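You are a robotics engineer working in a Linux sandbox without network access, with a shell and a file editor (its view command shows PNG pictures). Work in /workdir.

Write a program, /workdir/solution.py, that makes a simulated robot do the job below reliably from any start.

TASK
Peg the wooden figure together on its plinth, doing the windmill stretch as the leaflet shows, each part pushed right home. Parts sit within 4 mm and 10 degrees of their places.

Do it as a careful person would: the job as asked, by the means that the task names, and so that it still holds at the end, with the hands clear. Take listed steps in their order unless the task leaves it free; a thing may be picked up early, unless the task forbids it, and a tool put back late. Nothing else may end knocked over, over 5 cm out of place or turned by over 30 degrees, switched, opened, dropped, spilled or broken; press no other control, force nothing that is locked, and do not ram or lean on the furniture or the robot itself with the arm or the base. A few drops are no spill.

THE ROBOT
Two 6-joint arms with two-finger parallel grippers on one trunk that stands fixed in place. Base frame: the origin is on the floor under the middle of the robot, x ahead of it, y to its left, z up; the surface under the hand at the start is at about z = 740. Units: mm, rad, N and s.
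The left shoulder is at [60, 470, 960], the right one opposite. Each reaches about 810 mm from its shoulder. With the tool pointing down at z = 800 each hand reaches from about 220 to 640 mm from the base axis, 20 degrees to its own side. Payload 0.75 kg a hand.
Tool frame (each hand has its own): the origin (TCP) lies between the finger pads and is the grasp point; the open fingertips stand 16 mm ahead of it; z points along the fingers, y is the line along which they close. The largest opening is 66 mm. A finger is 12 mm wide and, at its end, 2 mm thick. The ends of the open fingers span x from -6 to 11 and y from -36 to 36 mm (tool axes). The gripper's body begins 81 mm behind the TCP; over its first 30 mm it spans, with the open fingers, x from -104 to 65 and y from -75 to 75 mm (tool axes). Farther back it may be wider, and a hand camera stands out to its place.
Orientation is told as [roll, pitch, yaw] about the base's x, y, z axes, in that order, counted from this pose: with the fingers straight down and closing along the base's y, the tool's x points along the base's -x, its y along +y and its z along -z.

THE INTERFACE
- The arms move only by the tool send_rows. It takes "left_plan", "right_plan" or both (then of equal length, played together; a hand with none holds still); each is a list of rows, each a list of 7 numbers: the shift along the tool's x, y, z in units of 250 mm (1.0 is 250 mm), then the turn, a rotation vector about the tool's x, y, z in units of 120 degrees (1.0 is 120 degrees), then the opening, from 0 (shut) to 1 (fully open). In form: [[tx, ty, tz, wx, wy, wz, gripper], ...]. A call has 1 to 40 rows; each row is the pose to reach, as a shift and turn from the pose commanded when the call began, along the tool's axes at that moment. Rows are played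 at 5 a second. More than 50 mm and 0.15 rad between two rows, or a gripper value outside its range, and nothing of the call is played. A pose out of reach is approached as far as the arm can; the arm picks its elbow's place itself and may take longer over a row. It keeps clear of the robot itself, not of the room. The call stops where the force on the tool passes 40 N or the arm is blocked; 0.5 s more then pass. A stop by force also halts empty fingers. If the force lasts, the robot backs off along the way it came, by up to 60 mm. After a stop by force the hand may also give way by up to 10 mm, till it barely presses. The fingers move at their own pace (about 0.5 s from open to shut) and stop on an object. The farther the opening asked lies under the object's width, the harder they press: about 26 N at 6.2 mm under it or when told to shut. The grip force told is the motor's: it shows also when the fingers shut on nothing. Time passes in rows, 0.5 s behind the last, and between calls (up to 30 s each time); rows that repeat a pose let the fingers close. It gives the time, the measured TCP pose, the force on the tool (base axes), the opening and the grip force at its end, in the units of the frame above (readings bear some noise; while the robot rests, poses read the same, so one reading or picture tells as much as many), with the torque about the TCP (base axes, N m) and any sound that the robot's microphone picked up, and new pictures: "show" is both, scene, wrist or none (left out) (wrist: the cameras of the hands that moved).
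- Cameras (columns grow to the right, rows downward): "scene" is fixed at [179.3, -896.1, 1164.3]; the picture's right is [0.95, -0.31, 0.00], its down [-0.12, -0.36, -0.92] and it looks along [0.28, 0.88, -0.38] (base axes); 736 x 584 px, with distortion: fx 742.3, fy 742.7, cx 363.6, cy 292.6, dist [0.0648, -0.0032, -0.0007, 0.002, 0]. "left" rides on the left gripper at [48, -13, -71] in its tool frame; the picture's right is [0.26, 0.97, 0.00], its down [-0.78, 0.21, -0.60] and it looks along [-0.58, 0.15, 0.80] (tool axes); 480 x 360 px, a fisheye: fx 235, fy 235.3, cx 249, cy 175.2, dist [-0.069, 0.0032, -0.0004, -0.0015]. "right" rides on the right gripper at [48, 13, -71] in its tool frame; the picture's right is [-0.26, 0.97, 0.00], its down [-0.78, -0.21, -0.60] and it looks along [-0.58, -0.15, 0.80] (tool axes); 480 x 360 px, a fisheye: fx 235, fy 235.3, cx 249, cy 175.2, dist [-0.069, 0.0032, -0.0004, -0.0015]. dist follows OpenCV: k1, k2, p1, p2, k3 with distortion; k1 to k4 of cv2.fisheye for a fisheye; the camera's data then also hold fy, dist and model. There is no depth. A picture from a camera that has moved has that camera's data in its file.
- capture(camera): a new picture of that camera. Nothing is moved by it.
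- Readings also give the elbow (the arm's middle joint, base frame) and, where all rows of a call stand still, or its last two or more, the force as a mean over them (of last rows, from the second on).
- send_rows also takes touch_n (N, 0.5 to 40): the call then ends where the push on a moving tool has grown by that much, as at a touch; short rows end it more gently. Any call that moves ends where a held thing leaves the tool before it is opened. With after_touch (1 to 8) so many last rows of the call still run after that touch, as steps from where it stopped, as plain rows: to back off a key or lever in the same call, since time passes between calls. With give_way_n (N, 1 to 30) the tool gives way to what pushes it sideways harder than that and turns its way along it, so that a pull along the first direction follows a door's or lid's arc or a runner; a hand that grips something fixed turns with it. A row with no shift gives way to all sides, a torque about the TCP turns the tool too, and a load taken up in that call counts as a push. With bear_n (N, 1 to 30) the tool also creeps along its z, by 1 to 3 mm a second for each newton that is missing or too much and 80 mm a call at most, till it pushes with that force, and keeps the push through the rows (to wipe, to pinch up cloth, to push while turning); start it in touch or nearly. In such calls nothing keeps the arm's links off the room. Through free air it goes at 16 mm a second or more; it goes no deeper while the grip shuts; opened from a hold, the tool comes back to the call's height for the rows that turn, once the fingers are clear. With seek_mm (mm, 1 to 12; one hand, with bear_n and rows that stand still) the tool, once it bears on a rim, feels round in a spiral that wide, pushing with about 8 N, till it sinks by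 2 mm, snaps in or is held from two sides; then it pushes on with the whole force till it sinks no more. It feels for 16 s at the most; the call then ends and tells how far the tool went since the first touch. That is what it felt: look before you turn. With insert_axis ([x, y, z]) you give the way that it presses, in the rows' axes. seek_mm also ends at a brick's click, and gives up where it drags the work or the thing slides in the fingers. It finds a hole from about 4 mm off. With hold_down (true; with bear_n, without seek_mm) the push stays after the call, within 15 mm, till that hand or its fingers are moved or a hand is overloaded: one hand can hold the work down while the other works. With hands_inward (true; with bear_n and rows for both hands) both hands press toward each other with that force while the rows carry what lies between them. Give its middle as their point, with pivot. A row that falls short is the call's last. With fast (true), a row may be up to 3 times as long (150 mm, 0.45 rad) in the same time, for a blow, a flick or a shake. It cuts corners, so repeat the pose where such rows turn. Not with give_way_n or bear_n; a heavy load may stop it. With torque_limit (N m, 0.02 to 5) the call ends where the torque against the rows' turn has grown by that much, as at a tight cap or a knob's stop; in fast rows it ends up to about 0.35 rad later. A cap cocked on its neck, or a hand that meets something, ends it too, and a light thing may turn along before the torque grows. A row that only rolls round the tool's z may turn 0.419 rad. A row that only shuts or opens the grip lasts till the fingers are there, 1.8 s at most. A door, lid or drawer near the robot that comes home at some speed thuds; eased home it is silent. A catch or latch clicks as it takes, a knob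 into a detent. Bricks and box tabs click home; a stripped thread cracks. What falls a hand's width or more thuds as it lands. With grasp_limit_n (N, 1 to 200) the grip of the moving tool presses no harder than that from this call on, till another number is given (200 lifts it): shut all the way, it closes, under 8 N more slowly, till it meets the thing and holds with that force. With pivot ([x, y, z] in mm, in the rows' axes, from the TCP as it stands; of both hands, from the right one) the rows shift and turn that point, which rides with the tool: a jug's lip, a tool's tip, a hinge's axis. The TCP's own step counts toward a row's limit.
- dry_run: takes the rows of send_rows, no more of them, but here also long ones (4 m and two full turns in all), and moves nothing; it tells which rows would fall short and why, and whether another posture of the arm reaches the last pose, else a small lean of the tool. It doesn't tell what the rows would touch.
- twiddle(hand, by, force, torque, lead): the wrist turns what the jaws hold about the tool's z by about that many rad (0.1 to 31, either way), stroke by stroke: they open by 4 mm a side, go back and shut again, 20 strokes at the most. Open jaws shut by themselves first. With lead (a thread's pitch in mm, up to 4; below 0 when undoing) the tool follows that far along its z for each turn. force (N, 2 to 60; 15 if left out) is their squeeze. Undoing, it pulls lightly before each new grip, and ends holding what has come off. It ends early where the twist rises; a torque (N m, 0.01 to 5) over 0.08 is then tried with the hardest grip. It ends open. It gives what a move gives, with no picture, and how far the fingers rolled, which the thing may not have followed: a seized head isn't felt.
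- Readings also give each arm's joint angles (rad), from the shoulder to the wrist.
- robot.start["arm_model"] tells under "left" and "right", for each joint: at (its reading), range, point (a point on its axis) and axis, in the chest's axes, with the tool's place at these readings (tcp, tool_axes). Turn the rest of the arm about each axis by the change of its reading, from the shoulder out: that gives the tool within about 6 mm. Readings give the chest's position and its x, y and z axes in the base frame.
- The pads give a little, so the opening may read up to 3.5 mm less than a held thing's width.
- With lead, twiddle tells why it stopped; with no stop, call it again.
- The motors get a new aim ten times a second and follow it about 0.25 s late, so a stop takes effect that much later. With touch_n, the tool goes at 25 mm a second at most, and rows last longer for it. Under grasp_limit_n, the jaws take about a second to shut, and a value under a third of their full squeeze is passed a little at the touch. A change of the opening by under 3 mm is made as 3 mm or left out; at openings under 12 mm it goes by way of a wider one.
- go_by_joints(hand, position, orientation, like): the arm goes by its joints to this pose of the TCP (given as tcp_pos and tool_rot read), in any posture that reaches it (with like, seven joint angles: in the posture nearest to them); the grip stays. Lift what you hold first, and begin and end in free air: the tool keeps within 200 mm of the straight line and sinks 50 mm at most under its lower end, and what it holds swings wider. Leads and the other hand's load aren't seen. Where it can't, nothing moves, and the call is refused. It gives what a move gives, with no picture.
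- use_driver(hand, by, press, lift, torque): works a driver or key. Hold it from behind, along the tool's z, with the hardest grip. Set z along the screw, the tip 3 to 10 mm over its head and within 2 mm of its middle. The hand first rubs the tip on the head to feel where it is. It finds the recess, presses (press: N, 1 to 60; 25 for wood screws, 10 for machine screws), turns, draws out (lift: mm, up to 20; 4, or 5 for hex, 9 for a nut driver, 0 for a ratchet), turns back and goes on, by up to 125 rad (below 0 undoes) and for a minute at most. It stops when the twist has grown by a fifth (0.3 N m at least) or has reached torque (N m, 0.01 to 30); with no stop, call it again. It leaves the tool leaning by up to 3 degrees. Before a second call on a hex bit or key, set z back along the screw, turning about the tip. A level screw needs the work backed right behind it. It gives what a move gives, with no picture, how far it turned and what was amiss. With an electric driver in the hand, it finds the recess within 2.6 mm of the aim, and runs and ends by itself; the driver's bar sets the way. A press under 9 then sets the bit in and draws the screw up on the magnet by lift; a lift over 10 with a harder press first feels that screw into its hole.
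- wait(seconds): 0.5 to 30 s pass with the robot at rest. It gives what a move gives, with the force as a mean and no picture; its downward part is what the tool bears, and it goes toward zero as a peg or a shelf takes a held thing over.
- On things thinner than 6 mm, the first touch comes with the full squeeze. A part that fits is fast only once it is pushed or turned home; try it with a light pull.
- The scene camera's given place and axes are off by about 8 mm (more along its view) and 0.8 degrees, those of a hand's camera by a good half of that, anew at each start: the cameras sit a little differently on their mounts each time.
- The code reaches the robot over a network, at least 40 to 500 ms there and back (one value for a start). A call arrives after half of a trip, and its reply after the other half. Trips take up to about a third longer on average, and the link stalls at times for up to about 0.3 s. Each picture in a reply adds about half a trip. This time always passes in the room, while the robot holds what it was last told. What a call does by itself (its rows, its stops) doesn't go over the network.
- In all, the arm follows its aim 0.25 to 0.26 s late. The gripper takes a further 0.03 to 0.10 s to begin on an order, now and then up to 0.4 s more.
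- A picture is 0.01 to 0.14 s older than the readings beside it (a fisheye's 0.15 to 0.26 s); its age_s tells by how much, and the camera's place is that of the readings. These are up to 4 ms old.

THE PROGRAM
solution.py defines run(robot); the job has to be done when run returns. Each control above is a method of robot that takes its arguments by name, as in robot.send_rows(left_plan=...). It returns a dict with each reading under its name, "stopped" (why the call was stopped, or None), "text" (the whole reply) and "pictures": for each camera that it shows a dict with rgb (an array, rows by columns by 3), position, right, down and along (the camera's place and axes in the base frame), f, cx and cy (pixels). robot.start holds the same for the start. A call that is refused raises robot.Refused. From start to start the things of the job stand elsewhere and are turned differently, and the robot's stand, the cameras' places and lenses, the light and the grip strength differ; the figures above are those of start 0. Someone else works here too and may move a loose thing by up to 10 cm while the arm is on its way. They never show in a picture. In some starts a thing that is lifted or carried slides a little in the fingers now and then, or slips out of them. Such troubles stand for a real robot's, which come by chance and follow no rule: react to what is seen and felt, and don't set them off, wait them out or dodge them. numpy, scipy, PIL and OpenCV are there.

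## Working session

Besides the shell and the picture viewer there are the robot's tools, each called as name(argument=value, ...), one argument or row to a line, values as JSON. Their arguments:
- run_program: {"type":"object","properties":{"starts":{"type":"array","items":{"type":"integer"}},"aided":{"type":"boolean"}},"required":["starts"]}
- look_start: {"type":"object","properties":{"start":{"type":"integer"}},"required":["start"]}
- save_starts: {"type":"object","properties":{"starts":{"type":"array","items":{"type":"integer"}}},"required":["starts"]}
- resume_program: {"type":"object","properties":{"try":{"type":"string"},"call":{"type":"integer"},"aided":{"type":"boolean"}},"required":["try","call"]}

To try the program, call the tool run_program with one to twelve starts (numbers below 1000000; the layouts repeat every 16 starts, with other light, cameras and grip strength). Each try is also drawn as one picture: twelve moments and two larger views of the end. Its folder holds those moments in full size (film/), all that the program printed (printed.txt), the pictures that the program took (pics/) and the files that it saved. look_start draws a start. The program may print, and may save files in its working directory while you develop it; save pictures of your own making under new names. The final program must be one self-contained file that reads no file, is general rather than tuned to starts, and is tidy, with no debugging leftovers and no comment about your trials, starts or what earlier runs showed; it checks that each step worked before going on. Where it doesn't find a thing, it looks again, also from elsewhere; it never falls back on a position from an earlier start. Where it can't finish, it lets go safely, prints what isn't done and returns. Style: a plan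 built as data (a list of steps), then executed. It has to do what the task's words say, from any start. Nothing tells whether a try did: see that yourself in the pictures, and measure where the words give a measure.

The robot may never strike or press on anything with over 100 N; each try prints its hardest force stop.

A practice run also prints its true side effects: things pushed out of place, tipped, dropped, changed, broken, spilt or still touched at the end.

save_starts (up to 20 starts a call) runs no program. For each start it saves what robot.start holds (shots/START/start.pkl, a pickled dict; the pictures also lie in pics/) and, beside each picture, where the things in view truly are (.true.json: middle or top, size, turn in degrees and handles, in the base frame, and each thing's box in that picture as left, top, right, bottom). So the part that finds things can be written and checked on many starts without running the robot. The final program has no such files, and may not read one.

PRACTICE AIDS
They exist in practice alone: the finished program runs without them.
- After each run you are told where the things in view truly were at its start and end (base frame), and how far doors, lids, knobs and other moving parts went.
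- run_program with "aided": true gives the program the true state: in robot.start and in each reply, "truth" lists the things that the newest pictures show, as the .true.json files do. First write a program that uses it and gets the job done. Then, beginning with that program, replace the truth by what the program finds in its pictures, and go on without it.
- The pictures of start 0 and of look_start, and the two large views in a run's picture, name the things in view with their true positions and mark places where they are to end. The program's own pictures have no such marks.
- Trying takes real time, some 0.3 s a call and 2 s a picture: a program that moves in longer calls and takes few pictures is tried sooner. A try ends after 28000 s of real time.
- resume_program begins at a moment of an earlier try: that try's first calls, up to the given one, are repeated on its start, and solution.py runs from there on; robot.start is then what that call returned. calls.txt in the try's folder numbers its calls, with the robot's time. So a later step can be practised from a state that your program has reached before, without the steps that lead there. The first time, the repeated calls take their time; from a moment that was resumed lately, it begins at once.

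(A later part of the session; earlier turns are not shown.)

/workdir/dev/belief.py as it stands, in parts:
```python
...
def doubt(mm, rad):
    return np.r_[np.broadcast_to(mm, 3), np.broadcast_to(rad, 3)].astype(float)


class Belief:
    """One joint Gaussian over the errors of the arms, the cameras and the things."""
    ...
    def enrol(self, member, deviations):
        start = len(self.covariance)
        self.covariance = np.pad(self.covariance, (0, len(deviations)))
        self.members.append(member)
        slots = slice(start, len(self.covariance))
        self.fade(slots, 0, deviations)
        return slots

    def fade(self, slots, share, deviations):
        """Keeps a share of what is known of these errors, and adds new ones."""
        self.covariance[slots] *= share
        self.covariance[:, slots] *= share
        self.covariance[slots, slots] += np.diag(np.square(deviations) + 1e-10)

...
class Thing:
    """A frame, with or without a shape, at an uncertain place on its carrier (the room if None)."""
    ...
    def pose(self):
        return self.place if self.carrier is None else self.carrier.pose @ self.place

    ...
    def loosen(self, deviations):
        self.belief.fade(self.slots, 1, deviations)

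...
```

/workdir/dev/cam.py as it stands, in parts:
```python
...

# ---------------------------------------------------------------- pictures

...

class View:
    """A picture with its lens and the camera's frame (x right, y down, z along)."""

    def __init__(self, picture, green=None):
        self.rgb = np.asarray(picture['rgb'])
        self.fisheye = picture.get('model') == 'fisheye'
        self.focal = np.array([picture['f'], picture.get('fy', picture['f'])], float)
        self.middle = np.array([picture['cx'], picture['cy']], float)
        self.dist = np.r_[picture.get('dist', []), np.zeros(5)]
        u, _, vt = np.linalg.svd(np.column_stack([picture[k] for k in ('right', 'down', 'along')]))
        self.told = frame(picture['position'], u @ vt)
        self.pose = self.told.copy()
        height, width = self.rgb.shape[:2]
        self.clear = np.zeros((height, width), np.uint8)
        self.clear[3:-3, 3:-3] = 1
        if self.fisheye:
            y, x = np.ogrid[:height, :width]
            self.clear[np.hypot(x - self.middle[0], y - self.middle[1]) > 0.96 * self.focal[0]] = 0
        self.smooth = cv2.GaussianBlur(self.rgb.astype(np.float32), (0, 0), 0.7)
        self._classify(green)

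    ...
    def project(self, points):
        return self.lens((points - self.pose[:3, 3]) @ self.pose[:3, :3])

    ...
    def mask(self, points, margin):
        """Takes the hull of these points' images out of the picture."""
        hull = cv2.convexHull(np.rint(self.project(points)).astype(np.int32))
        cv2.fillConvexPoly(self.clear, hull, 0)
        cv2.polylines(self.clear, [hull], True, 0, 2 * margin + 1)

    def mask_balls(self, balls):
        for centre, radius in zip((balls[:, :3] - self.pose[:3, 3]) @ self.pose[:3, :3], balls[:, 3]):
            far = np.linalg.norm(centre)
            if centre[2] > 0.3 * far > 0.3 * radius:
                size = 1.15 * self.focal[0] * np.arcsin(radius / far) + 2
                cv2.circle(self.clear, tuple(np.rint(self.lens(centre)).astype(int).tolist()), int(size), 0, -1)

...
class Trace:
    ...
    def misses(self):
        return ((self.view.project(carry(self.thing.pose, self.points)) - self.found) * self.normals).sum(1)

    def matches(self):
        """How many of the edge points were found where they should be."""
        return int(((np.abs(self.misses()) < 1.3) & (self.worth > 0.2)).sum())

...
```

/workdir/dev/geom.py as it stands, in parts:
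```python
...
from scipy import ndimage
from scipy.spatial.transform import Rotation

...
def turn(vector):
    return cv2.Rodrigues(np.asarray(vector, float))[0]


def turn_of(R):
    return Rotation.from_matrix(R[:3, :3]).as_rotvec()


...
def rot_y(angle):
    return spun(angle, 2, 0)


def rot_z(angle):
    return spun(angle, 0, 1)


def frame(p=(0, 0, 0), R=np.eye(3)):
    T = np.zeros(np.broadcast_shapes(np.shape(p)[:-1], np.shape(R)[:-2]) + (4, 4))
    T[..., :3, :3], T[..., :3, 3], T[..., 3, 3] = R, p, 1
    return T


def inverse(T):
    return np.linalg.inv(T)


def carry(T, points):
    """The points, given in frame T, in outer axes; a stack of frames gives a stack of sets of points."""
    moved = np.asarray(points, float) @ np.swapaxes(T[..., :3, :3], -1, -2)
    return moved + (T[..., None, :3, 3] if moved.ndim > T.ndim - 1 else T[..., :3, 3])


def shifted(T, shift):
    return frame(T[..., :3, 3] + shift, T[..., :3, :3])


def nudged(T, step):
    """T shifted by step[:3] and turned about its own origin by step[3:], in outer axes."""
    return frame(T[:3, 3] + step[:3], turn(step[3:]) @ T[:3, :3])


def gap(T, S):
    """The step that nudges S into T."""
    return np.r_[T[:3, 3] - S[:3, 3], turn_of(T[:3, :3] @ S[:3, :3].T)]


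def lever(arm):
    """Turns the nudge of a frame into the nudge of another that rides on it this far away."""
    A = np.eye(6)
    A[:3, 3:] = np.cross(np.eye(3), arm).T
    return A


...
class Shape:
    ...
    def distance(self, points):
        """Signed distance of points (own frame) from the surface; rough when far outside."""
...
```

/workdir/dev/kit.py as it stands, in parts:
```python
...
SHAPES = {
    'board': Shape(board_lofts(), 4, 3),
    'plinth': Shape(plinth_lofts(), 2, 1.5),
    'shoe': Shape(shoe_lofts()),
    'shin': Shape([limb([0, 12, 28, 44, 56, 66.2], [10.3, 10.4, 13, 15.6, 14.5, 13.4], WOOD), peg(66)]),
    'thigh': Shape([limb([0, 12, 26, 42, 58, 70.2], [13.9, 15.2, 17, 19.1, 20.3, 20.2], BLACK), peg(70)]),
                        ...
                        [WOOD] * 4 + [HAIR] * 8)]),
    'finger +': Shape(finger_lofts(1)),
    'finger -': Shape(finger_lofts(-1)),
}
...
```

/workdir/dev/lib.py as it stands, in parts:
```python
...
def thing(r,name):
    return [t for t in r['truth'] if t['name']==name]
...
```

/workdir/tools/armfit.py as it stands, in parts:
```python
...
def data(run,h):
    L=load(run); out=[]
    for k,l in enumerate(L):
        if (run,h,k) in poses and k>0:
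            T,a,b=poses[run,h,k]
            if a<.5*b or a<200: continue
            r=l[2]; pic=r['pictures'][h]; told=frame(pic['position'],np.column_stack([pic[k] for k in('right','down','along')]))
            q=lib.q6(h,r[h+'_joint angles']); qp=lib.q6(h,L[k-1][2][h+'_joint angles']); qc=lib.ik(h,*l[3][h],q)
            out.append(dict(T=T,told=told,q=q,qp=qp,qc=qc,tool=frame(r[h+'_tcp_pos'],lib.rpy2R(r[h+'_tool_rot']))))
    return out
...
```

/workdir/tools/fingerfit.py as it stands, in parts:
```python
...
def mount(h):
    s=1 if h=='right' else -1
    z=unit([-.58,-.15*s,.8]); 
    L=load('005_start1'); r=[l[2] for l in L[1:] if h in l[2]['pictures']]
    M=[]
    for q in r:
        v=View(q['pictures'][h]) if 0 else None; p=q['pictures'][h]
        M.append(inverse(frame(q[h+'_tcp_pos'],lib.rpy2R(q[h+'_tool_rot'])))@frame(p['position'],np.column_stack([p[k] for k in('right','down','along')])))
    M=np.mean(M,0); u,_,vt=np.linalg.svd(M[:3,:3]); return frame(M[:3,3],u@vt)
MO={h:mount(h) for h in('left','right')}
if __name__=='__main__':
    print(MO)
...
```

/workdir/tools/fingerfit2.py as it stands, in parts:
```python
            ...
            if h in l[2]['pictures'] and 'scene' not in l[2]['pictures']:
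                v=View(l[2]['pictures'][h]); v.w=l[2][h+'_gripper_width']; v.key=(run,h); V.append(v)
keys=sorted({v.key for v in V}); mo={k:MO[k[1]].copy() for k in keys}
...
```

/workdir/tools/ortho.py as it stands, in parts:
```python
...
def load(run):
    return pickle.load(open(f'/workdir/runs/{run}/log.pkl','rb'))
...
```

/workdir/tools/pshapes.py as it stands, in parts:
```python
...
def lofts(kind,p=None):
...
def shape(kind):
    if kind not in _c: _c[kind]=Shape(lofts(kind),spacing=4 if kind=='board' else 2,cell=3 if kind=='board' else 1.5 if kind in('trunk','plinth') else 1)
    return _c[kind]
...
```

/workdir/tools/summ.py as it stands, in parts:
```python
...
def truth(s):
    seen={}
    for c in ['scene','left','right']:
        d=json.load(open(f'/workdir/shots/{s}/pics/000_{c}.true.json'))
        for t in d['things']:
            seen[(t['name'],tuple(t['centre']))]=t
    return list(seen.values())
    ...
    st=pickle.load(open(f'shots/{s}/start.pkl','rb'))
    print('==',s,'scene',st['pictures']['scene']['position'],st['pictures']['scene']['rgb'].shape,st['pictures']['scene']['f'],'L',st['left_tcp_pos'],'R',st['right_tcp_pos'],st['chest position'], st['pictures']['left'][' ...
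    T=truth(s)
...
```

```bash
cd /workdir && cat > dev/arm.py <<'E'
from belief import *

# ---------------------------------------------------------------- the arms

UPPER_ARM, UPPER_ARM_BEND, FOREARM, HAND_LENGTH = 305.85, 0.196, 300.0, 199.74
FULL_OPENING = 66.0
JOINT_SIGNS = {'left': np.array([-1, 1, 1, -1, 1, -1]), 'right': np.ones(6)}
# One posture family, kept off the straight elbow and the straight wrist.
JOINT_LOW, JOINT_HIGH = np.array([[-2.9, -1.3, 0.58, -2.85, 0.25, -2.9], [2.9, 1.15, 2.85, 2.85, 2.05, 2.9]])
# How far friction lets each joint trail its aim.
PLAY = np.array([0.002, 0.018, 0.008, 0.004, 0.003, 0.005])


def linkage(q):
    """Tool frame, elbow, wrist and joint axes for joint angles, counted from the shoulder."""
    q = np.moveaxis(np.asarray(q, float), -1, 0)
    waist = rot_z(q[0])
    elbow = (waist @ rot_y(q[1] + UPPER_ARM_BEND))[..., 2] * UPPER_ARM
    forearm = waist @ rot_y(q[1] + q[2]) @ rot_z(q[3])
    wrist = elbow + forearm[..., 2] * FOREARM
    R = forearm @ rot_y(q[4]) @ rot_z(q[5])
    axes = [waist[..., 2], waist[..., 1], waist[..., 1], forearm[..., 2], forearm[..., 1], R[..., 2]]
    return frame(wrist + R[..., 2] * HAND_LENGTH, R), elbow, wrist, axes


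def linkage_angles(tool):
    """The joint angles that give these tool frames, counted from the shoulder; NaN out of reach."""
    x, y, z = np.moveaxis(tool[..., :3, 3] - tool[..., :3, 2] * HAND_LENGTH, -1, 0)
    far = np.sqrt(x * x + y * y + z * z)
    with np.errstate(invalid='ignore'):
        rise = np.arccos((UPPER_ARM ** 2 + far ** 2 - FOREARM ** 2) / (2 * UPPER_ARM * far))
        bend = np.arccos((far ** 2 - UPPER_ARM ** 2 - FOREARM ** 2) / (2 * UPPER_ARM * FOREARM))
    waist, shoulder = np.arctan2(y, x), np.arctan2(np.hypot(x, y), z) - rise - UPPER_ARM_BEND
    elbow = bend + UPPER_ARM_BEND
    M = np.swapaxes(rot_z(waist) @ rot_y(shoulder + elbow), -1, -2) @ tool[..., :3, :3]
    return np.stack([waist, shoulder, elbow, np.arctan2(M[..., 1, 2], M[..., 0, 2]),
                     np.arccos(np.clip(M[..., 2, 2], -1, 1)), np.arctan2(M[..., 2, 1], -M[..., 2, 0])], -1)


def joint_slopes(q):
    """How each joint nudges the tool."""
    tool, elbow, wrist, axes = linkage(q)
    points = np.array([np.zeros(3), np.zeros(3), elbow, elbow, wrist, wrist])
    return np.c_[np.cross(axes, tool[:3, 3] - points), axes].T


def joint_margin(q):
    """How far the joints stay inside their range; negative outside it or out of reach."""
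    return np.nan_to_num(np.minimum(q - JOINT_LOW, JOINT_HIGH - q), nan=-9).min(-1)


def stride(a, b):
    """The way from one frame to another, in millimetres of shift and radians of turn."""
    step = gap(b, a)
    return np.linalg.norm(step[:3]), np.linalg.norm(step[3:])


def subdivided(path, mm, rad):
    """The joint path after its first point, in steps of at most this much shift and turn of the tool."""
    steps = []
    for a, b in zip(path[:-1], path[1:]):
        tools = linkage(np.linspace(a, b, 7))[0]
        shift, angle = 6 * np.max([stride(*pair) for pair in zip(tools[:-1], tools[1:])], 0)
        count = int(np.ceil(max(shift / mm, angle / rad, np.abs(b - a).max() / (1.5 * rad), 1e-6)))
        steps.extend(np.linspace(a, b, count + 1)[1:])
    return np.array(steps)


def balls_in(x, y, z, radius):
    """Balls that fill a box."""
    spans = [np.linspace(a + radius, b - radius, int(np.ceil((b - a - 2 * radius) / (1.3 * radius))) + 1)
             for a, b in (x, y, z)]
    centres = np.stack(np.meshgrid(*spans), -1).reshape(-1, 3)
    return np.c_[centres, np.full(len(centres), 1.15 * radius)]


def thinned(points, spacing):
    return points[np.unique(np.rint(points / spacing), axis=0, return_index=True)[1]]


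PALM = np.concatenate([balls_in((-24, 26), (-76, 76), (-100, -74), 13), balls_in((24, 64), (-24, 24), (-90, -68), 11),
                       balls_in((-104, 20), (-24, 24), (-137, -89), 24), balls_in((-32, 32), (-32, 32), (-225, -120), 32)])
FINGER = thinned(SHAPES['finger +'].points, 7)


def hand_balls(opening):
    finger = np.c_[FINGER + (0, opening / 2, 0), np.zeros(len(FINGER))]
    return np.concatenate([PALM, finger, finger * (1, -1, 1, 1)])


class Arm:
    """An arm with what is known of its errors: joint zeros, the shoulder's shift and lean, and a local rest."""

    LASTING = np.array([0.02, 0.02, 0.02, 0.045, 0.045, 0.045, 6, 6, 6, 0.008, 0.008])
    LOCAL = doubt(0.8, 0.002)

    def __init__(self, belief, hand, start):
        self.belief, self.hand = belief, hand
        self.side = 1 if hand == 'left' else -1
        self.shoulder = start['chest position'] + np.array(start['arm_model'][hand]['point'][1])
        self.errors, self.slack = np.zeros(17), np.zeros(6)
        self.slots = belief.enrol(self, np.r_[self.LASTING, self.LOCAL])
        self.fingers = [Thing(belief, kind, np.eye(4), carrier=self) for kind in ('finger +', 'finger -')]
        self.q, self.held, self.opening_asked = None, None, FULL_OPENING
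        self.read(start)
        told = shifted(linkage(self.q)[0], self.shoulder)
        self.camera = Thing(belief, 'camera', inverse(told) @ told_pose(start['pictures'][hand]), doubt(3, 0.007), self)

    def read(self, reply):
        """Takes in the readings; the finer position reading makes up for the rounding of the joint angles."""
        q = np.delete(reply[self.hand + '_joint angles'], 2) * JOINT_SIGNS[self.hand]
        miss = reply[self.hand + '_tcp_pos'] - self.shoulder - linkage(q)[0][:3, 3]
        J = joint_slopes(q)[:3]
        q = q + J.T @ np.linalg.solve(J @ J.T + 150 ** 2 * np.eye(3), miss)
        if self.q is not None:
            shift, angle = stride(linkage(self.q)[0], linkage(q)[0])
            share = np.exp(-(shift + 200 * angle) / 150)
            self.errors[11:] *= share
            self.belief.fade(slice(self.slots.stop - 6, self.slots.stop), share,
                             self.LOCAL * np.sqrt(1.02 - share ** 2))
        self.q, self.opening = q, reply[self.hand + '_gripper_width']
        self.force = np.array(reply.get(self.hand + '_mean force', reply[self.hand + '_wrist_force']))
        for finger, side in zip(self.fingers, (1, -1)):
            finger.place = frame([0, side * self.opening / 2, 0])
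        self.correct(0)

    def correct(self, step):
        self.errors += step
        self.base = frame(self.shoulder + self.errors[6:9], turn([*self.errors[9:11], 0]))
        self.pose = self.pose_at(self.q)

    def jacobian(self):
        J = np.zeros((6, len(self.belief.covariance)))
        whole = lever(self.pose[:3, 3] - self.base[:3, 3])
        J[:, self.slots] = np.c_[joint_slopes(self.q + self.errors[:6]), whole[:, :5], np.eye(6)]
        return J

    def pose_at(self, q):
        return nudged(self.base @ linkage(q + self.errors[:6])[0], self.errors[11:])

    def joints_for(self, tool):
        return linkage_angles(inverse(self.base) @ nudged(tool, -self.errors[11:])) - self.errors[:6]

    def balls(self, q, opening):
        """Centres and radii of balls that cover the hand and the links, for each posture."""
        _, elbow, wrist, _ = linkage(q + self.errors[:6])
        t = np.linspace(0, 1, 8)[:, None]
        links = np.concatenate([wrist[:, None] * (1 - t) + elbow[:, None] * t, elbow[:, None] * t], 1)
        hand = hand_balls(opening)
        return (np.concatenate([carry(self.base, links), carry(self.pose_at(q), hand[:, :3])], 1),
                np.r_[np.full(16, 42.0), hand[:, 3]])

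    def aims(self, path):
        """The aims that lead the joints along a path in spite of their play, the present aim first."""
        at, aims = self.q, [self.q + self.slack]
        for q in path:
            moves = np.abs(q - at) > 0.0006
            self.slack = np.where(moves, PLAY * np.sign(q - at), self.slack)
            at = np.where(moves, q, at)
            aims.append(at + self.slack)
        return np.array(aims)

    def rows(self, start, aims):
        steps = inverse(linkage(start)[0]) @ linkage(aims)[0]
        return [[*(step[:3, 3] / 250), *(turn_of(step) / np.radians(120)), self.opening_asked / FULL_OPENING]
                for step in steps]
E
python3 - <<'E'
s=open('/workdir/dev/geom.py').read()
s=s.replace("return frame(T[:3, 3] + step[:3], turn(step[3:]) @ T[:3, :3])","return frame(T[..., :3, 3] + step[:3], turn(step[3:]) @ T[..., :3, :3])")
open('/workdir/dev/geom.py','w').write(s)
s=open('/workdir/dev/cam.py').read()
s=s.replace('''class View:''','''def told_pose(picture):
    u, _, vt = np.linalg.svd(np.column_stack([picture[k] for k in ('right', 'down', 'along')]))
    return frame(picture['position'], u @ vt)


class View:''')
s=s.replace('''    def __init__(self, picture, green=None):
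''','''    def __init__(self, picture, camera, green=None):
        self.camera, self.pose = camera, camera.pose
''')
s=s.replace('''        u, _, vt = np.linalg.svd(np.column_stack([picture[k] for k in ('right', 'down', 'along')]))
        self.told = frame(picture['position'], u @ vt)
        self.pose = self.told.copy()
''','')
open('/workdir/dev/cam.py','w').write(s)
E
cat > dev/world.py <<'E'
from arm import *

# ---------------------------------------------------------------- the robot and what it sees


class Trouble(Exception):
    """A step did not work as planned."""


class World:
    """The robot, its cameras and the kit, kept up to date from every reply and picture."""

    def __init__(self, robot):
        self.robot, self.belief = robot, Belief()
        self.arms = {hand: Arm(self.belief, hand, robot.start) for hand in ('left', 'right')}
        self.cameras = {hand: arm.camera for hand, arm in self.arms.items()}
        self.cameras['scene'] = Thing(self.belief, 'camera', told_pose(robot.start['pictures']['scene']), doubt(8, 0.012))
        self.greens, self.things = {}, []
        self.board = self.plinth = None

    def other(self, arm):
        return self.arms['left' if arm.hand == 'right' else 'right']

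    def add(self, kind, carrier, pose, deviations):
        place = pose if carrier is None else inverse(carrier.pose) @ pose
        self.things.append(Thing(self.belief, kind, place, deviations, carrier))
        return self.things[-1]

    def view(self, name, picture=None, masked=True):
        """A picture of that camera, with the robot taken out of it."""
        if picture is None:
            picture = self.robot.capture(camera=name)['pictures'][name]
        view = View(picture, self.cameras[name], self.greens.get(name))
        for arm in self.arms.values():
            if arm.hand != name:
                centres, radii = arm.balls(arm.q[None], arm.opening)
                view.mask_balls(np.c_[centres[0], radii + 4][radii > 0])
            for finger in arm.fingers if masked else ():
                loft = finger.shape.lofts[0]
                for low, high in zip(loft.levels[:-1], loft.levels[1:]):
                    points = finger.shape.points[np.abs(finger.shape.points[:, 2] - (low + high) / 2) <= (high - low) / 2]
                    view.mask(carry(finger.pose, points), 2)
        return view

    def look(self, *names):
        views = [self.view(name) for name in names]
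        self.traces = self.belief.absorb(views, self.things, self.things)
        return views

    def find_fingers(self, arm):
        """Learns how the hand's camera sits on its mount from where it sees the fingers."""
        view = self.view(arm.hand, masked=False)
        self.traces = self.belief.absorb([view], arm.fingers, arm.fingers)

    def send(self, arm, rows, **options):
        reply = self.robot.send_rows(**{arm.hand + '_plan': rows}, **options)
        for each in self.arms.values():
            each.read(reply)
        return reply

    def move(self, arm, path, pace=30, rest=1, **options):
        """Leads the arm along a joint path at this many millimetres a row; gives why it stopped early, if it did."""
        aims = arm.aims(subdivided(np.array([arm.q, *path]), pace, pace / 250))
        aims = np.concatenate([aims[:1], subdivided(aims, 45, 0.135), np.repeat(aims[-1:], rest, 0)])
        for first in range(0, len(aims) - 1, 40):
            reply = self.send(arm, arm.rows(aims[first], aims[first + 1:first + 41]), **options)
            if reply['stopped']:
                return reply['stopped']
        return None

    def line(self, arm, goal):
        """The joint path that takes the tool straight to the goal."""
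        step = gap(goal, arm.pose)
        count = int(max(np.linalg.norm(step[:3]) / 10, np.linalg.norm(step[3:]) / 0.05)) + 1
        path = arm.joints_for(np.array([nudged(arm.pose, step * (i + 1) / count) for i in range(count)]))
        if joint_margin(path).min() < -0.13 or np.abs(np.diff([arm.q, *path], axis=0)).max() > 0.7:
            raise Trouble(f'the {arm.hand} arm cannot reach that far')
        return path

    def glide(self, arm, goal, pace=12, **options):
        return self.move(arm, self.line(arm, goal), pace, **options)

    def set_fingers(self, arm, opening, **options):
        arm.opening_asked = float(np.clip(opening, 0, FULL_OPENING))
        return self.send(arm, arm.rows(arm.q, np.array([arm.q] * 2)), **options)
E
cat > dev/tap.py <<'E'
"""Development only: logs calls, draws overlays, compares with the truth."""
import pickle, time, os, numpy as np, cv2
from world import *
KIND={'toy shoe':'shoe','figure shin':'shin','figure thigh':'thigh','hip block':'hip block','pegged arm':'pegged arm','figure trunk':'trunk','wristband arm':'wristband arm','figure head':'head'}
np.set_printoptions(precision=1,suppress=True,linewidth=200)
class Tap:
    def __init__(s,robot):
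        s._r=robot; s.start=robot.start; s.Refused=robot.Refused; s.log=[('start',{},robot.start)]; s.last=robot.start; s.f=open('notes.txt','w'); s.t0=time.time(); s.seen={}
    def __getattr__(s,name):
        def call(**k):
            r=getattr(s._r,name)(**k); s.log.append((name,k,r)); s.last=r
            if r.get('stopped'): s.say('   STOP',r['stopped'])
            return r
        return call
    def say(s,*a): print('[%d]'%(len(s.log)-1),*a,file=s.f,flush=True)
    def save(s): pickle.dump(s.log,open('log.pkl','wb'))
def truth_pose(t):
    k=KIND[t['name']]; R=rot_z(np.radians(t['yaw']+90))
    p=np.array(t['centre'])-R@(SHAPES[k].centre if k!='trunk' else [38,0,0]); p[2]=t['foot_top_z'][0]
    return frame(p,R)
def overlay(view,traces,s=2):
    im=cv2.resize(view.rgb,None,fx=s,fy=s,interpolation=cv2.INTER_CUBIC)
    edge=cv2.resize(view.clear,None,fx=s,fy=s,interpolation=cv2.INTER_NEAREST); im[cv2.morphologyEx(edge,cv2.MORPH_GRADIENT,np.ones((2,2)))>0]=(0,160,160)
    for t in traces:
        if t.view is not view or not len(t.points): continue
        ok=(np.abs(t.misses())<1.3)&(t.worth>.2)
        for u,g in zip(np.rint((view.project(carry(t.thing.pose,t.points))+.5)*s-.5).astype(int),ok):
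            cv2.rectangle(im,(int(u[0]),int(u[1])),(int(u[0])+1,int(u[1])+1),(0,255,0) if g else (255,0,255),-1)
    return im
def watch(tap):
    os.makedirs('ov',exist_ok=True)
    old=Belief.absorb
    def absorb(self,views,*a,**k):
        t0=time.process_time(); tr=old(self,views,*a,**k)
        for i,v in enumerate(views):
            cv2.imwrite('ov/%03d_%d.jpg'%(len(tap.log)-1,i),overlay(v,tr,2 if v.fisheye else 1)[...,::-1],[cv2.IMWRITE_JPEG_QUALITY,88])
            tap.say('   look %.1fs'%(time.process_time()-t0),' '.join('%s:%d/%d'%(t.thing.kind[:5],t.matches(),len(t.points)) for t in tr if t.view is v and len(t.points)>8))
        return tr
    Belief.absorb=absorb
E
cat > /tmp/a.py <<'E'
import sys; sys.path[:0]=['/workdir/dev','/workdir/tools']
from tap import *
import json
def origin(s):
    for c in ['scene','left','right']:
        for t in json.load(open(f'/workdir/shots/{s%16}/pics/000_{c}.true.json'))['things']:
            if t['name']=='pegged arm': return np.array(t['centre'])-[140,265,72]
class Fake:
    pass
for run in sys.argv[1:]:
    L=pickle.load(open(f'/workdir/runs/{run}/log.pkl','rb')); s=int(run.split('start')[1]); o=origin(s)
    f=Fake(); f.start=L[0][2]; w=World(f)
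    F=pickle.load(open(f'/workdir/runs/008_start{s}/log.pkl','rb'))
    for l in F[1:]:
        for h in l[2]['pictures']:
            for a in w.arms.values(): a.read(l[2])
            v=w.view(h,l[2]['pictures'][h],False); w.belief.absorb([v],w.arms[h].fingers,w.arms[h].fingers)
    w.board=w.add('board',None,frame(o),doubt([8,8,5],[1e-4,1e-4,.02])); w.plinth=w.add('plinth',w.board,frame(o),doubt([1,1,.1],[1e-4,1e-4,.01]))
    for t in L[0][2]['truth']:
        if t['name'] in KIND and not t['tilt']: w.add(KIND[t['name']],w.board,truth_pose(t),doubt([3,3,.3],[.005,.005,.1]))
    P0={t:t.place.copy() for t in w.things}
    for k,l in enumerate(L[:30]):
        for a in w.arms.values(): a.read(l[2])
        vs=[w.view(c,p) for c,p in l[2]['pictures'].items()]
        if not vs: continue
        b=vs[0].pose.copy(); t0=time.time(); tr=w.belief.absorb(vs,w.things,w.things)
        print(k,list(l[2]['pictures']),'%.2fs'%(time.time()-t0),gap(vs[0].pose,b)*[1,1,1,57,57,57],sum(t.matches() for t in tr),sum(len(t.points) for t in tr))
    for t in w.things: print(t.kind,gap(t.place,P0[t])*[1,1,1,57,57,57])
E
python3 /tmp/a.py 005_start15
```

```text
0 ['scene', 'right', 'left'] 3.86s [-0.5 -4.4 -4.1  0.4  0.4  0.2] 2067 2786
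2 ['right'] 0.18s [ 4.9 -0.3 -0.9  0.8  0.5  0.4] 317 442
3 ['right'] 0.07s [ 0.2  0.   0.  -0.  -0.1  0. ] 326 425
4 ['right'] 0.09s [ 1.4  0.4  1.6 -0.1  0.  -0.2] 477 713
5 ['right'] 0.09s [-0.  -1.9 -0.7 -0.1 -0.  -0.1] 425 530
6 ['right'] 0.07s [ 0.5  0.1 -0.1 -0.1  0.1 -0. ] 478 663
7 ['right'] 0.08s [-0.2 -0.  -0.2  0.1 -0.   0.1] 262 432
8 ['right'] 0.07s [ 0.4  0.8  0.3 -0.1 -0.  -0. ] 470 692
9 ['right'] 0.06s [-0.6 -0.1 -1.  -0.   0.   0. ] 401 552
10 ['right'] 0.04s [ 0.3  0.6  0.9 -0.  -0.   0. ] 302 426
11 ['right'] 0.04s [-0.5  0.1 -0.2 -0.1  0.1 -0. ] 424 496
12 ['right'] 0.05s [ 0.5 -0.3  0.3  0.   0.1 -0. ] 364 482
13 ['right'] 0.04s [ 0.2 -0.3 -0.3 -0.1 -0.   0. ] 327 400
14 ['right'] 0.05s [ 0.3  0.3  0.2 -0.   0.  -0. ] 283 377
15 ['right'] 0.05s [-0.2  0.1  0.2 -0.   0.  -0. ] 375 462
16 ['right'] 0.05s [ 0.  -0.1 -0.  -0.   0.   0. ] 407 525
17 ['right'] 0.02s [ 0.   0.6 -0.6  0.1  0.   0. ] 156 177
18 ['right'] 0.02s [-0.1  0.6  0.1 -0.  -0.   0. ] 183 218
19 ['right'] 0.03s [0.1 0.2 0.1 0.  0.  0. ] 297 327
20 ['right'] 0.04s [-0.5  0.1 -0.8  0.   0.  -0. ] 259 301
21 ['right'] 0.06s [-0.8  1.3  0.2  0.   0.  -0.1] 553 696
22 ['right'] 0.06s [ 0.5 -0.   0.7 -0.1  0.1  0. ] 637 756
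23 ['right'] 0.05s [-0.8  1.4  0.1 -0.1  0.  -0. ] 476 676
24 ['right'] 0.06s [ 0.9 -0.6  0.6 -0.   0.   0. ] 648 806
25 ['right'] 0.05s [-0.2  0.3  0.3 -0.   0.  -0. ] 600 688
26 ['right'] 0.05s [-0.6  0.8 -0.1  0.   0.  -0. ] 540 688
29 ['left'] 0.17s [ 4.4 -2.6  0.5 -0.6 -0.9  0.7] 365 539
board [-0.9 -0.3 -0.1 -0.   0.   0.2]
plinth [ 0.  -0.1  0.1 -0.   0.   0.1]
shoe [-0.1  0.1 -0.   0.  -0.  -0.6]
shoe [-0.4 -0.3  0.1  0.  -0.   0. ]
shin [-0.2 -0.1 -0.   0.  -0.1  0.3]
shin [-0.3 -0.3 -0.  -0.1  0.   0.1]
thigh [ 0.4  0.6  0.  -0.  -0.  -0. ]
thigh [-0.  -0.4 -0.   0.  -0.   0.1]
hip block [ 0.1 -0.4 -0.   0.1  0.   0.2]
pegged arm [ 0.3  0.6  0.   0.   0.  -0.5]
trunk [-0.3 -0.1 -0.1 -0.1 -0.   0.1]
wristband arm [ 0.1 -0.4 -0.   0.  -0.   0.3]
head [ 0.5  0.3  0.   0.   0.  -0.1]
```

```bash
cd /workdir && cat > dev/room.py <<'E'
from world import *

# ---------------------------------------------------------------- keeping clear

ROOMY = 22
SKINS = {kind: thinned(shape.points, 7) for kind, shape in SHAPES.items() if kind != 'board'}


def surroundings(world, points, slim):
    """Distance from the table, the leaflets behind the board, the things beside it and the robot's stand."""
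    x, y, z = np.moveaxis(carry(inverse(world.board.pose), points), -1, 0)
    over_board = (np.abs(x - BOARD_MIDDLE[0]) < BOARD_HALF[0] + 3) & (np.abs(y - BOARD_MIDDLE[1]) < BOARD_HALF[1] + 3)
    ground = np.where(over_board, z, z + BOARD_THICKNESS)
    leaflets = 0.87 * (215 + 60 * slim + 0.55 * z - x)
    beside = np.maximum(y + 345 + 60 * slim, z - 45)
    stand = np.maximum(points[..., 0] - 190, points[..., 2] - 840)
    return np.minimum(np.minimum(ground, leaflets), np.minimum(beside, stand))


def room_for(world, points, radii, ignore=()):
    """The least distance of each set of balls from the surroundings and from all things that nobody holds."""
    room = surroundings(world, points, radii == 0) - radii
    for thing in world.things:
        if thing in ignore or isinstance(thing.carrier, Arm):
            continue
        local = carry(inverse(thing.pose), points)
        near = np.maximum(thing.shape.low - local, local - thing.shape.high).max(-1) - radii < ROOMY + 5
        if near.any():
            room[near] = np.minimum(room[near], thing.shape.distance(local[near]) - np.broadcast_to(radii, near.shape)[near])
    return np.minimum(room.min(-1), ROOMY + 5)


def room_between(points, radii, others, other_radii):
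    big, other_big = radii > 0, other_radii > 0
    others = np.concatenate([others[other_big], thinned(others[~other_big], 25)])
    other_radii = np.r_[other_radii[other_big], np.full(len(others) - other_big.sum(), 14)]
    keep = big | (np.arange(len(radii)) % 4 == 0)
    far = cdist(points[:, keep].reshape(-1, 3), others) - other_radii
    return (far.min(1).reshape(len(points), -1) - radii[keep]).min(1)


def with_load(arm, q, opening, load):
    points, radii = arm.balls(q, opening)
    if load is not None:
        kind, grip = load
        points = np.concatenate([points, carry(arm.pose_at(q) @ grip, SKINS[kind])], 1)
        radii = np.r_[radii, np.zeros(len(SKINS[kind]))]
    return points, radii


def load_of(arm):
    return None if arm.held is None else (arm.held.kind, arm.held.place)


def room_of(world, arm, q):
    """The room that the arm and its load have in each posture, the other arm standing as it does."""
    other = world.other(arm)
    points, radii = with_load(arm, q, arm.opening, load_of(arm))
    others, other_radii = with_load(other, other.q[None], other.opening, load_of(other))
    return np.minimum(room_for(world, points, radii), room_between(points, radii, others[0], other_radii) - 15)


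# ---------------------------------------------------------------- routes

JOINT_REACH = np.array([600, 600, 450, 200, 230, 110])


def way_length(a, b):
    return np.linalg.norm((b - a) * JOINT_REACH, axis=-1)


def route(world, arm, goal):
    """Corners of a clear joint path to the goal; it may be tighter than usual only near its two ends."""
    start, rng = arm.q, np.random.default_rng(0)
    at_start, at_goal = room_of(world, arm, np.array([start, goal]))

    def is_clear(a, b):
        q = np.linspace(a, b, int(way_length(a, b) / 14) + 2)
        needed = np.minimum(at_start + 0.15 * way_length(q, start), at_goal + 0.15 * way_length(q, goal)) - 3
        needed = np.minimum(needed, ROOMY)
        return all((room_of(world, arm, q[i::3]) >= needed[i::3]).all() for i in range(min(3, len(q))))

    def ways_out(q):
        tool = arm.pose_at(q)
        shifts = [np.array([0, 0, up]) - back * tool[:3, 2] for back in (0, 50, 110) for up in (0, 50, 110, 190)]
        return [way for way in arm.joints_for(shifted(tool, np.array(shifts[1:]))) if joint_margin(way) > -0.05]

    nodes = [start, goal, *ways_out(start), *ways_out(goal)]
    checked = {}
    for extra in (0, 20, 40, 80, 120):
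        centres = np.linspace(start, goal, 5)[rng.integers(5, size=extra * 2)] - (0, 0.35, 0, 0, 0, 0)
        fresh = np.clip(centres + rng.normal(size=centres.shape) * (0.3, 0.35, 0.4, 0.4, 0.4, 0.4), JOINT_LOW, JOINT_HIGH)
        if extra:
            nodes.extend(fresh[room_of(world, arm, fresh) > ROOMY][:extra])
        points = np.array(nodes)
        lengths = way_length(points[:, None], points) + 60
        for _ in range(120):
            for pair, clear in checked.items():
                if not clear:
                    lengths[pair] = lengths[pair[::-1]] = np.inf
            far, before = dijkstra(lengths, indices=1, return_predecessors=True)
            if np.isinf(far[0]):
                break
            order = [0]
            while order[-1] != 1:
                order.append(before[order[-1]])
            for pair in zip(order[:-1], order[1:]):
                if pair not in checked:
                    checked[pair] = is_clear(*points[list(pair)])
                if not checked[pair]:
                    break
            else:
                return points[order[1:]]
    raise Trouble(f'there is no clear way for the {arm.hand} arm')


def travel(world, arm, goal):
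    stopped = world.move(arm, route(world, arm, goal), 26 if arm.held else 36, rest=2, corners=True)
    if stopped:
        raise Trouble(f'the {arm.hand} arm was stopped on its way')
E
python3 - <<'E'
s=open('/workdir/dev/geom.py').read()
s=s.replace("from scipy.spatial.transform import Rotation","from scipy.sparse.csgraph import dijkstra\nfrom scipy.spatial.distance import cdist\nfrom scipy.spatial.transform import Rotation")
open('/workdir/dev/geom.py','w').write(s)
s=open('/workdir/dev/world.py').read()
s=s.replace("rest=1, **options):\n        \"\"\"Leads","rest=1, corners=False, **options):\n        \"\"\"Leads")
s=s.replace("        aims = arm.aims(subdivided(np.array([arm.q, *path]), pace, pace / 250))","        aims = arm.aims(subdivided(np.array([arm.q, *np.repeat(path, 1 + corners, 0)]), pace, pace / 250))")
open('/workdir/dev/world.py','w').write(s)
E
cat > dev/holds.py <<'E'
from room import *

# ---------------------------------------------------------------- ways to hold the parts

DOWN = np.diag([-1.0, 1, -1])
PAD = np.array([2, 0, 5])


class Hold:
    """Where the tool stands in a part's frame, how wide the part is there, and how much the hold is disliked."""

    def __init__(self, at, width, tilt, cost, heading=0, flip=False):
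        R = rot_z(np.radians(heading)) @ rot_y(-np.radians(tilt)) @ DOWN @ rot_z(np.pi * flip)
        self.tool, self.width, self.cost = frame(at - R @ PAD, R), width, cost
        self.opening = min(FULL_OPENING, width + 22)
        self.tilt, self.flip, self.at = tilt, flip, at


def round_holds(heights, tilts, best):
    return [Hold((0, 0, z), width, tilt, extra + abs(tilt - best) / 12) for z, width, extra in heights for tilt in tilts]


HOLDS = {
    'shoe': [Hold((-4, 0, 14.5), 30, tilt, abs(tilt - 35) / 12 + 3 * flip, flip=flip)
             for tilt in (-30, -15, 0, 15, 25, 35, 45) for flip in (False, True)],
    'shin': round_holds([(46, 31, 0)], (0, 15, 30, 40, 50, 60, 70), 45),
    'thigh': round_holds([(48, 40, 0)], (0, 15, 30, 40, 50, 60, 70), 45),
    'hip block': [Hold((0, 0, 19), 46, tilt, abs(tilt - 30) / 12, heading=90) for tilt in (0, 15, 30, 40, 50)],
    'pegged arm': round_holds([(66, 22, 0), (112, 26, 2)], (30, 45, 55, 65, 75, 85), 65),
    'trunk': [Hold((36, 0, 68), 57, tilt, abs(tilt - 20) / 12 + flip, flip=flip)
              for tilt in (-30, -15, 0, 15, 30, 45, 60) for flip in (False, True)],
    'wristband arm': round_holds([(62, 22, 0), (28, 25, 1)], (45, 55, 65, 75, 85), 65),
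    'head': round_holds([(27, 42, 0)], (0, 15, 30, 45, 60), 15),
}
SPINS = {kind: frame(R=rot_z(np.arange(count) * 2 * np.pi / count))
         for kind in HOLDS for count in [24 if kind in ROUND else 2 if kind == 'hip block' else 1]}
BACK, RISE = 50, 32


def stances(world, arm, part, hold, pose, way, ignore=(), limit=4):
    """The least awkward spins of a hold on a part at this pose, as (cost, spin).

    The hand must be able to come and go along its fingers, and to carry the part out along the given way.
    """
    spins = SPINS[part.kind]
    tools = pose @ spins @ hold.tool
    back = -tools[:, :3, 2]
    q = arm.joints_for(np.stack([tools, shifted(tools, back * BACK / 2), shifted(tools, back * BACK),
                                 shifted(tools, way * RISE / 2), shifted(tools, way * RISE)], 1))
    margin = joint_margin(q).min(1)
    costs = 6 * np.maximum(0, 0.3 - margin) / 0.3 + 0.5 * np.abs(q[:, 0, 3]) + 0.2 * np.abs(q[:, 0, 5])
    found = []
    for i in np.argsort(np.where(margin > 0, costs, np.inf))[:(margin > 0).sum()]:
        if len(found) >= limit and costs[i] > min(found)[0]:
            break
        points, radii = arm.balls(q[i], hold.opening)
        palm = radii > 0
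        room = min(room_for(world, points[:, palm], radii[palm], [part, *ignore]).min() - 3,
                   room_for(world, points[:, ~palm], radii[~palm], [part, *ignore]).min() + 3)
        if room > 3:
            found.append((costs[i] + 8 * (max(0, 16 - room) / 13) ** 2, i))
    return [(cost, spins[i]) for cost, i in sorted(found)]
E
cat > dev/exp1.py <<'E'
from holds import *
from tap import *
UP=np.array([0,0,1.])
def setup(robot):
    tap=Tap(robot); watch(tap); w=World(tap); T=robot.start['truth']
    o=[np.array(t['centre'])-[140,265,72] for t in T if t['name']=='pegged arm'][0]
    w.board=w.add('board',None,frame(o),doubt([8,8,5],[1e-4,1e-4,.02])); w.plinth=w.add('plinth',w.board,frame(o),doubt([1,1,.1],[1e-4,1e-4,.01]))
    for t in T:
        if t['name'] in KIND and not t['tilt']: w.add(KIND[t['name']],w.board,truth_pose(t),doubt([3,3,.3],[.005,.005,.1]))
    for a in w.arms.values(): w.find_fingers(a)
    w.belief.absorb([w.view(c,p) for c,p in robot.start['pictures'].items()],w.things,w.things)
    return tap,w
def park(w,arm):
    travel(w,arm,arm.joints_for(frame([290,arm.side*520,1040],DOWN)))
def choose(w,part,seat,arms=None):
    best=None
    for arm in arms or w.arms.values():
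        for hold in HOLDS[part.kind]:
            a=stances(w,arm,part,hold,part.pose,UP,limit=1)
            b=a and stances(w,arm,part,hold,seat,seat[:3,2],limit=1)
            if b and (best is None or a[0][0]+b[0][0]+hold.cost<best[0]): best=(a[0][0]+b[0][0]+hold.cost,arm,hold,a[0][1],b[0][1])
    return best
def true_of(tap,part):
    c=[t for t in tap.last.get('truth',[]) if KIND.get(t['name'])==part.kind]
    if not c: return None
    t=min(c,key=lambda t:np.linalg.norm(t['centre']-part.middle)); return t['centre'],'yaw',t['yaw']+90,'tilt',t['tilt'],'foot',t['foot_top_z'][0]
def settle(w,arm,goal,tol=1.2,n=4):
    for i in range(n):
        w.glide(arm,goal())
        e=gap(goal(),arm.pose); w.robot.say('   settle',e*[1,1,1,57,57,57])
        if np.linalg.norm(e[:3])<tol: break
def pick(w,arm,part,hold,spin):
    say=w.robot.say
    tool=lambda back:part.pose@spin@hold.tool@frame([0,0,-back])
    w.set_fingers(arm,hold.opening)
    travel(w,arm,arm.joints_for(tool(BACK))); w.look(arm.hand)
    w.glide(arm,tool(18)); w.look(arm.hand)
    settle(w,arm,lambda:tool(0),1.5); w.look(arm.hand); before=part.pose; say('   at grasp',gap(tool(0),arm.pose)*[1,1,1,57,57,57],true_of(w.robot,part))
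    r=w.set_fingers(arm,0); r=w.set_fingers(arm,0)
    part.put(arm,before,doubt(2,.04)); arm.held=part; w.look(arm.hand)
    say('   closed',arm.opening,r[arm.hand+'_grip_force'],gap(part.pose,before)*[1,1,1,57,57,57],true_of(w.robot,part)); g=part.place
    w.glide(arm,shifted(arm.pose,UP*RISE),8); part.loosen(doubt(1,.03)); w.look(arm.hand)
    say('   lifted',arm.opening,'slip',gap(part.place,g)*[1,1,1,57,57,57],'force',arm.force,part.middle,true_of(w.robot,part))
def rel(part,seat):
    T=inverse(seat)@part.pose
    return np.r_[T[:3,3],np.degrees([T[0,2],T[1,2],np.arctan2(T[1,0],T[0,0])])]
def insert(w,arm,part,seatplace,spin,off=(0,0),**opts):
    say=w.robot.say; seat=lambda:w.plinth.pose@seatplace
    tool=lambda z:seat()@frame([*off,z])@spin@inverse(part.place)
    travel(w,arm,arm.joints_for(tool(RISE+6))); g=part.place; part.loosen(doubt(.5,.015)); w.look(arm.hand)
    say('   above',rel(part,seat()),'slip',gap(part.place,g)*[1,1,1,57,57,57],part.middle,true_of(w.robot,part))
    for z in (22,17,14):
        w.glide(arm,tool(z),6); w.look(arm.hand); say('   at',z,rel(part,seat()),part.middle,true_of(w.robot,part),arm.force)
def down(w,arm,part,seatplace,rows=3,**opts):
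    say=w.robot.say; seat=w.plinth.pose@seatplace; g=part.place
    axis=arm.pose[:3,:3].T@-seat[:3,2]
    r=w.send(arm,arm.rows(arm.q,np.array([arm.q]*rows)),insert_axis=list(axis),**opts)
    say('   down',opts,rel(part,seat),arm.force,'t',r['time'],'|',[l for l in r['text'].split('\n') if not l.startswith(('left','right','chest','time'))])
    part.loosen(doubt(2,.04)); w.look(arm.hand)
    say('   seen',rel(part,w.plinth.pose@seatplace),'slip',gap(part.place,g)*[1,1,1,57,57,57],true_of(w.robot,part))
def release(w,arm,part,hold,seatplace):
    say=w.robot.say
    w.set_fingers(arm,hold.opening); part.put(w.plinth,part.pose,doubt(1.5,.03)); arm.held=None
    w.glide(arm,arm.pose@frame([0,0,-BACK])); w.look(arm.hand); say('   released',rel(part,w.plinth.pose@seatplace),true_of(w.robot,part))
SEATS=[('shoe',frame([55,33,18])),('shoe',frame([55,-33,18])),('shin',frame([55,33,42])),('shin',frame([55,-33,42])),('thigh',frame([55,33,108])),('thigh',frame([55,-33,108])),('hip block',frame([55,0,178])),('pegged arm',frame([-45,0,18])),('trunk',frame([-45,0,152])),('wristband arm',frame([-45,0,258])),('head',frame([-74,0,209.4],rot_y(-np.pi/2)))]
E
cat > solution.py <<'E'
import sys; sys.path.insert(0,'/workdir/dev')
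from exp1 import *
def run(robot):
    tap,w=setup(robot)
    try:
        park(w,w.arms['left'])
        for kind,sp in (SEATS[1],SEATS[3],SEATS[5]):
            c=[(choose(w,p,w.plinth.pose@sp,[w.arms['right']]),p) for p in w.things if p.kind==kind and p.carrier is w.board]
            (cost,arm,hold,s0,s1),part=min([x for x in c if x[0]],key=lambda x:x[0][0])
            tap.say('==',kind,arm.hand,'tilt',hold.tilt,hold.flip,'cost',cost)
            pick(w,arm,part,hold,s0); insert(w,arm,part,sp,s1)
            down(w,arm,part,sp,bear_n=8,seek_mm=5)
            down(w,arm,part,sp,rows=10,bear_n=15)
            down(w,arm,part,sp,rows=10,bear_n=25)
            release(w,arm,part,hold,sp)
    finally: tap.save()
E
cat > /tmp/b.py <<'E'
import sys; sys.path[:0]=['/workdir/dev','/workdir/tools']
from exp1 import *
def world_of(s):
    from summ import truth
    class F: pass
    f=F(); f.start=pickle.load(open(f'/workdir/shots/{s}/start.pkl','rb')); w=World(f); T=truth(s)
    o=[np.array(t['centre'])-[140,265,72] for t in T if t['name']=='pegged arm'][0]
    w.board=w.add('board',None,frame(o),doubt(1,.01)); w.plinth=w.add('plinth',w.board,frame(o),doubt(1,.01))
    for t in T:
        if t['name'] in KIND and not t['tilt']: w.add(KIND[t['name']],w.board,truth_pose(t),doubt(1,.01))
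    return w
if __name__=='__main__':
  for s in range(16):
    w=world_of(s); out=[]; t0=time.time()
    for kind,sp in SEATS:
        ps=[p for p in w.things if p.kind==kind and p.carrier is w.board]
        c=[(choose(w,p,w.plinth.pose@sp),p) for p in ps]; c=[x for x in c if x[0]]
        if c:
            (cost,arm,hold,s0,s1),part=min(c,key=lambda x:x[0][0]); out.append('%s:%s%d%s(%.0f)'%(kind[:4],arm.hand[0],hold.tilt,'f'*hold.flip,cost))
        else:
            out.append(kind[:4]+(':----' if ps else ':tilt')); part=ps[0] if ps else w.add(kind,w.board,np.eye(4),doubt(1,.01))
        part.put(w.plinth,w.plinth.pose@sp,doubt(1,.01))
    print(s,*out,'%.0fs'%(time.time()-t0),flush=True)
E
python3 /tmp/b.py
```

```text
0 shoe:r15(15) shoe:r25f(15) shin:r40(2) shin:r15(8) thig:r30(2) thig:r40(2) hip :r15(5) pegg:l65(3) trun:---- wris:r65(2) head:---- 5s
1 shoe:---- shoe:tilt shin:r40(2) shin:r40(7) thig:r40(2) thig:---- hip :r30(13) pegg:l55(7) trun:---- wris:r65(2) head:r15(2) 0s
2 shoe:r0(15) shoe:r0(17) shin:r40(2) shin:---- thig:r40(2) thig:r40(4) hip :r0(4) pegg:l55(6) trun:r30(5) wris:r45(3) head:r45(10) 1s
3 shoe:r35f(16) shoe:tilt shin:r40(2) shin:r40(5) thig:r40(3) thig:---- hip :---- pegg:l55(7) trun:---- wris:r65(2) head:r15(1) 1s
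4 shoe:r25(15) shoe:r15f(16) shin:r30(2) shin:r40(2) thig:r40(2) thig:---- hip :---- pegg:l45(5) trun:---- wris:r65(2) head:r15(1) 1s
5 shoe:l45(18) shoe:tilt shin:l30(2) shin:r40(2) thig:l40(2) thig:r40(1) hip :---- pegg:l65(3) trun:l30(3) wris:r65(2) head:l15(1) 1s
6 shoe:r35f(16) shoe:tilt shin:r40(2) shin:r50(8) thig:r40(1) thig:---- hip :---- pegg:l45(5) trun:---- wris:r65(2) head:r15(1) 1s
7 shoe:---- shoe:---- shin:r40(2) shin:r30(14) thig:r30(1) thig:tilt hip :r40(11) pegg:l65(3) trun:---- wris:r65(2) head:r15(2) 1s
8 shoe:r15(14) shoe:r15f(16) shin:r40(2) shin:r40(3) thig:r40(2) thig:r50(6) hip :r15(11) pegg:l55(7) trun:r45(8) wris:r65(2) head:r15(1) 1s
9 shoe:r35f(15) shoe:r15(18) shin:r30(2) shin:---- thig:l40(1) thig:r40(6) hip :---- pegg:l65(3) trun:tilt wris:r45(3) head:r15(1) 1s
10 shoe:---- shoe:---- shin:r40(2) shin:---- thig:l40(1) thig:r40(2) hip :r30(6) pegg:l65(3) trun:---- wris:r65(2) head:l15(1) 1s
11 shoe:r15(16) shoe:---- shin:r40(2) shin:r15(3) thig:r30(2) thig:tilt hip :r0(4) pegg:l55(6) trun:r30(5) wris:r45(3) head:r15(1) 1s
12 shoe:---- shoe:---- shin:r40(2) shin:---- thig:r40(1) thig:---- hip :---- pegg:l45(3) trun:tilt wris:r65(2) head:r15(1) 1s
13 shoe:---- shoe:---- shin:r40(2) shin:---- thig:r40(2) thig:r40(4) hip :r0(5) pegg:l55(6) trun:r30(5) wris:r45(3) head:r15(2) 1s
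14 shoe:r25f(15) shoe:---- shin:r40(2) shin:r40(6) thig:l50(2) thig:tilt hip :r15(5) pegg:l65(3) trun:tilt wris:r65(2) head:r15(1) 1s
15 shoe:r25f(15) shoe:r25(20) shin:r30(1) shin:r40(2) thig:r40(2) thig:---- hip :r30(7) pegg:l45(5) trun:---- wris:r65(2) head:r60(17) 1s
```

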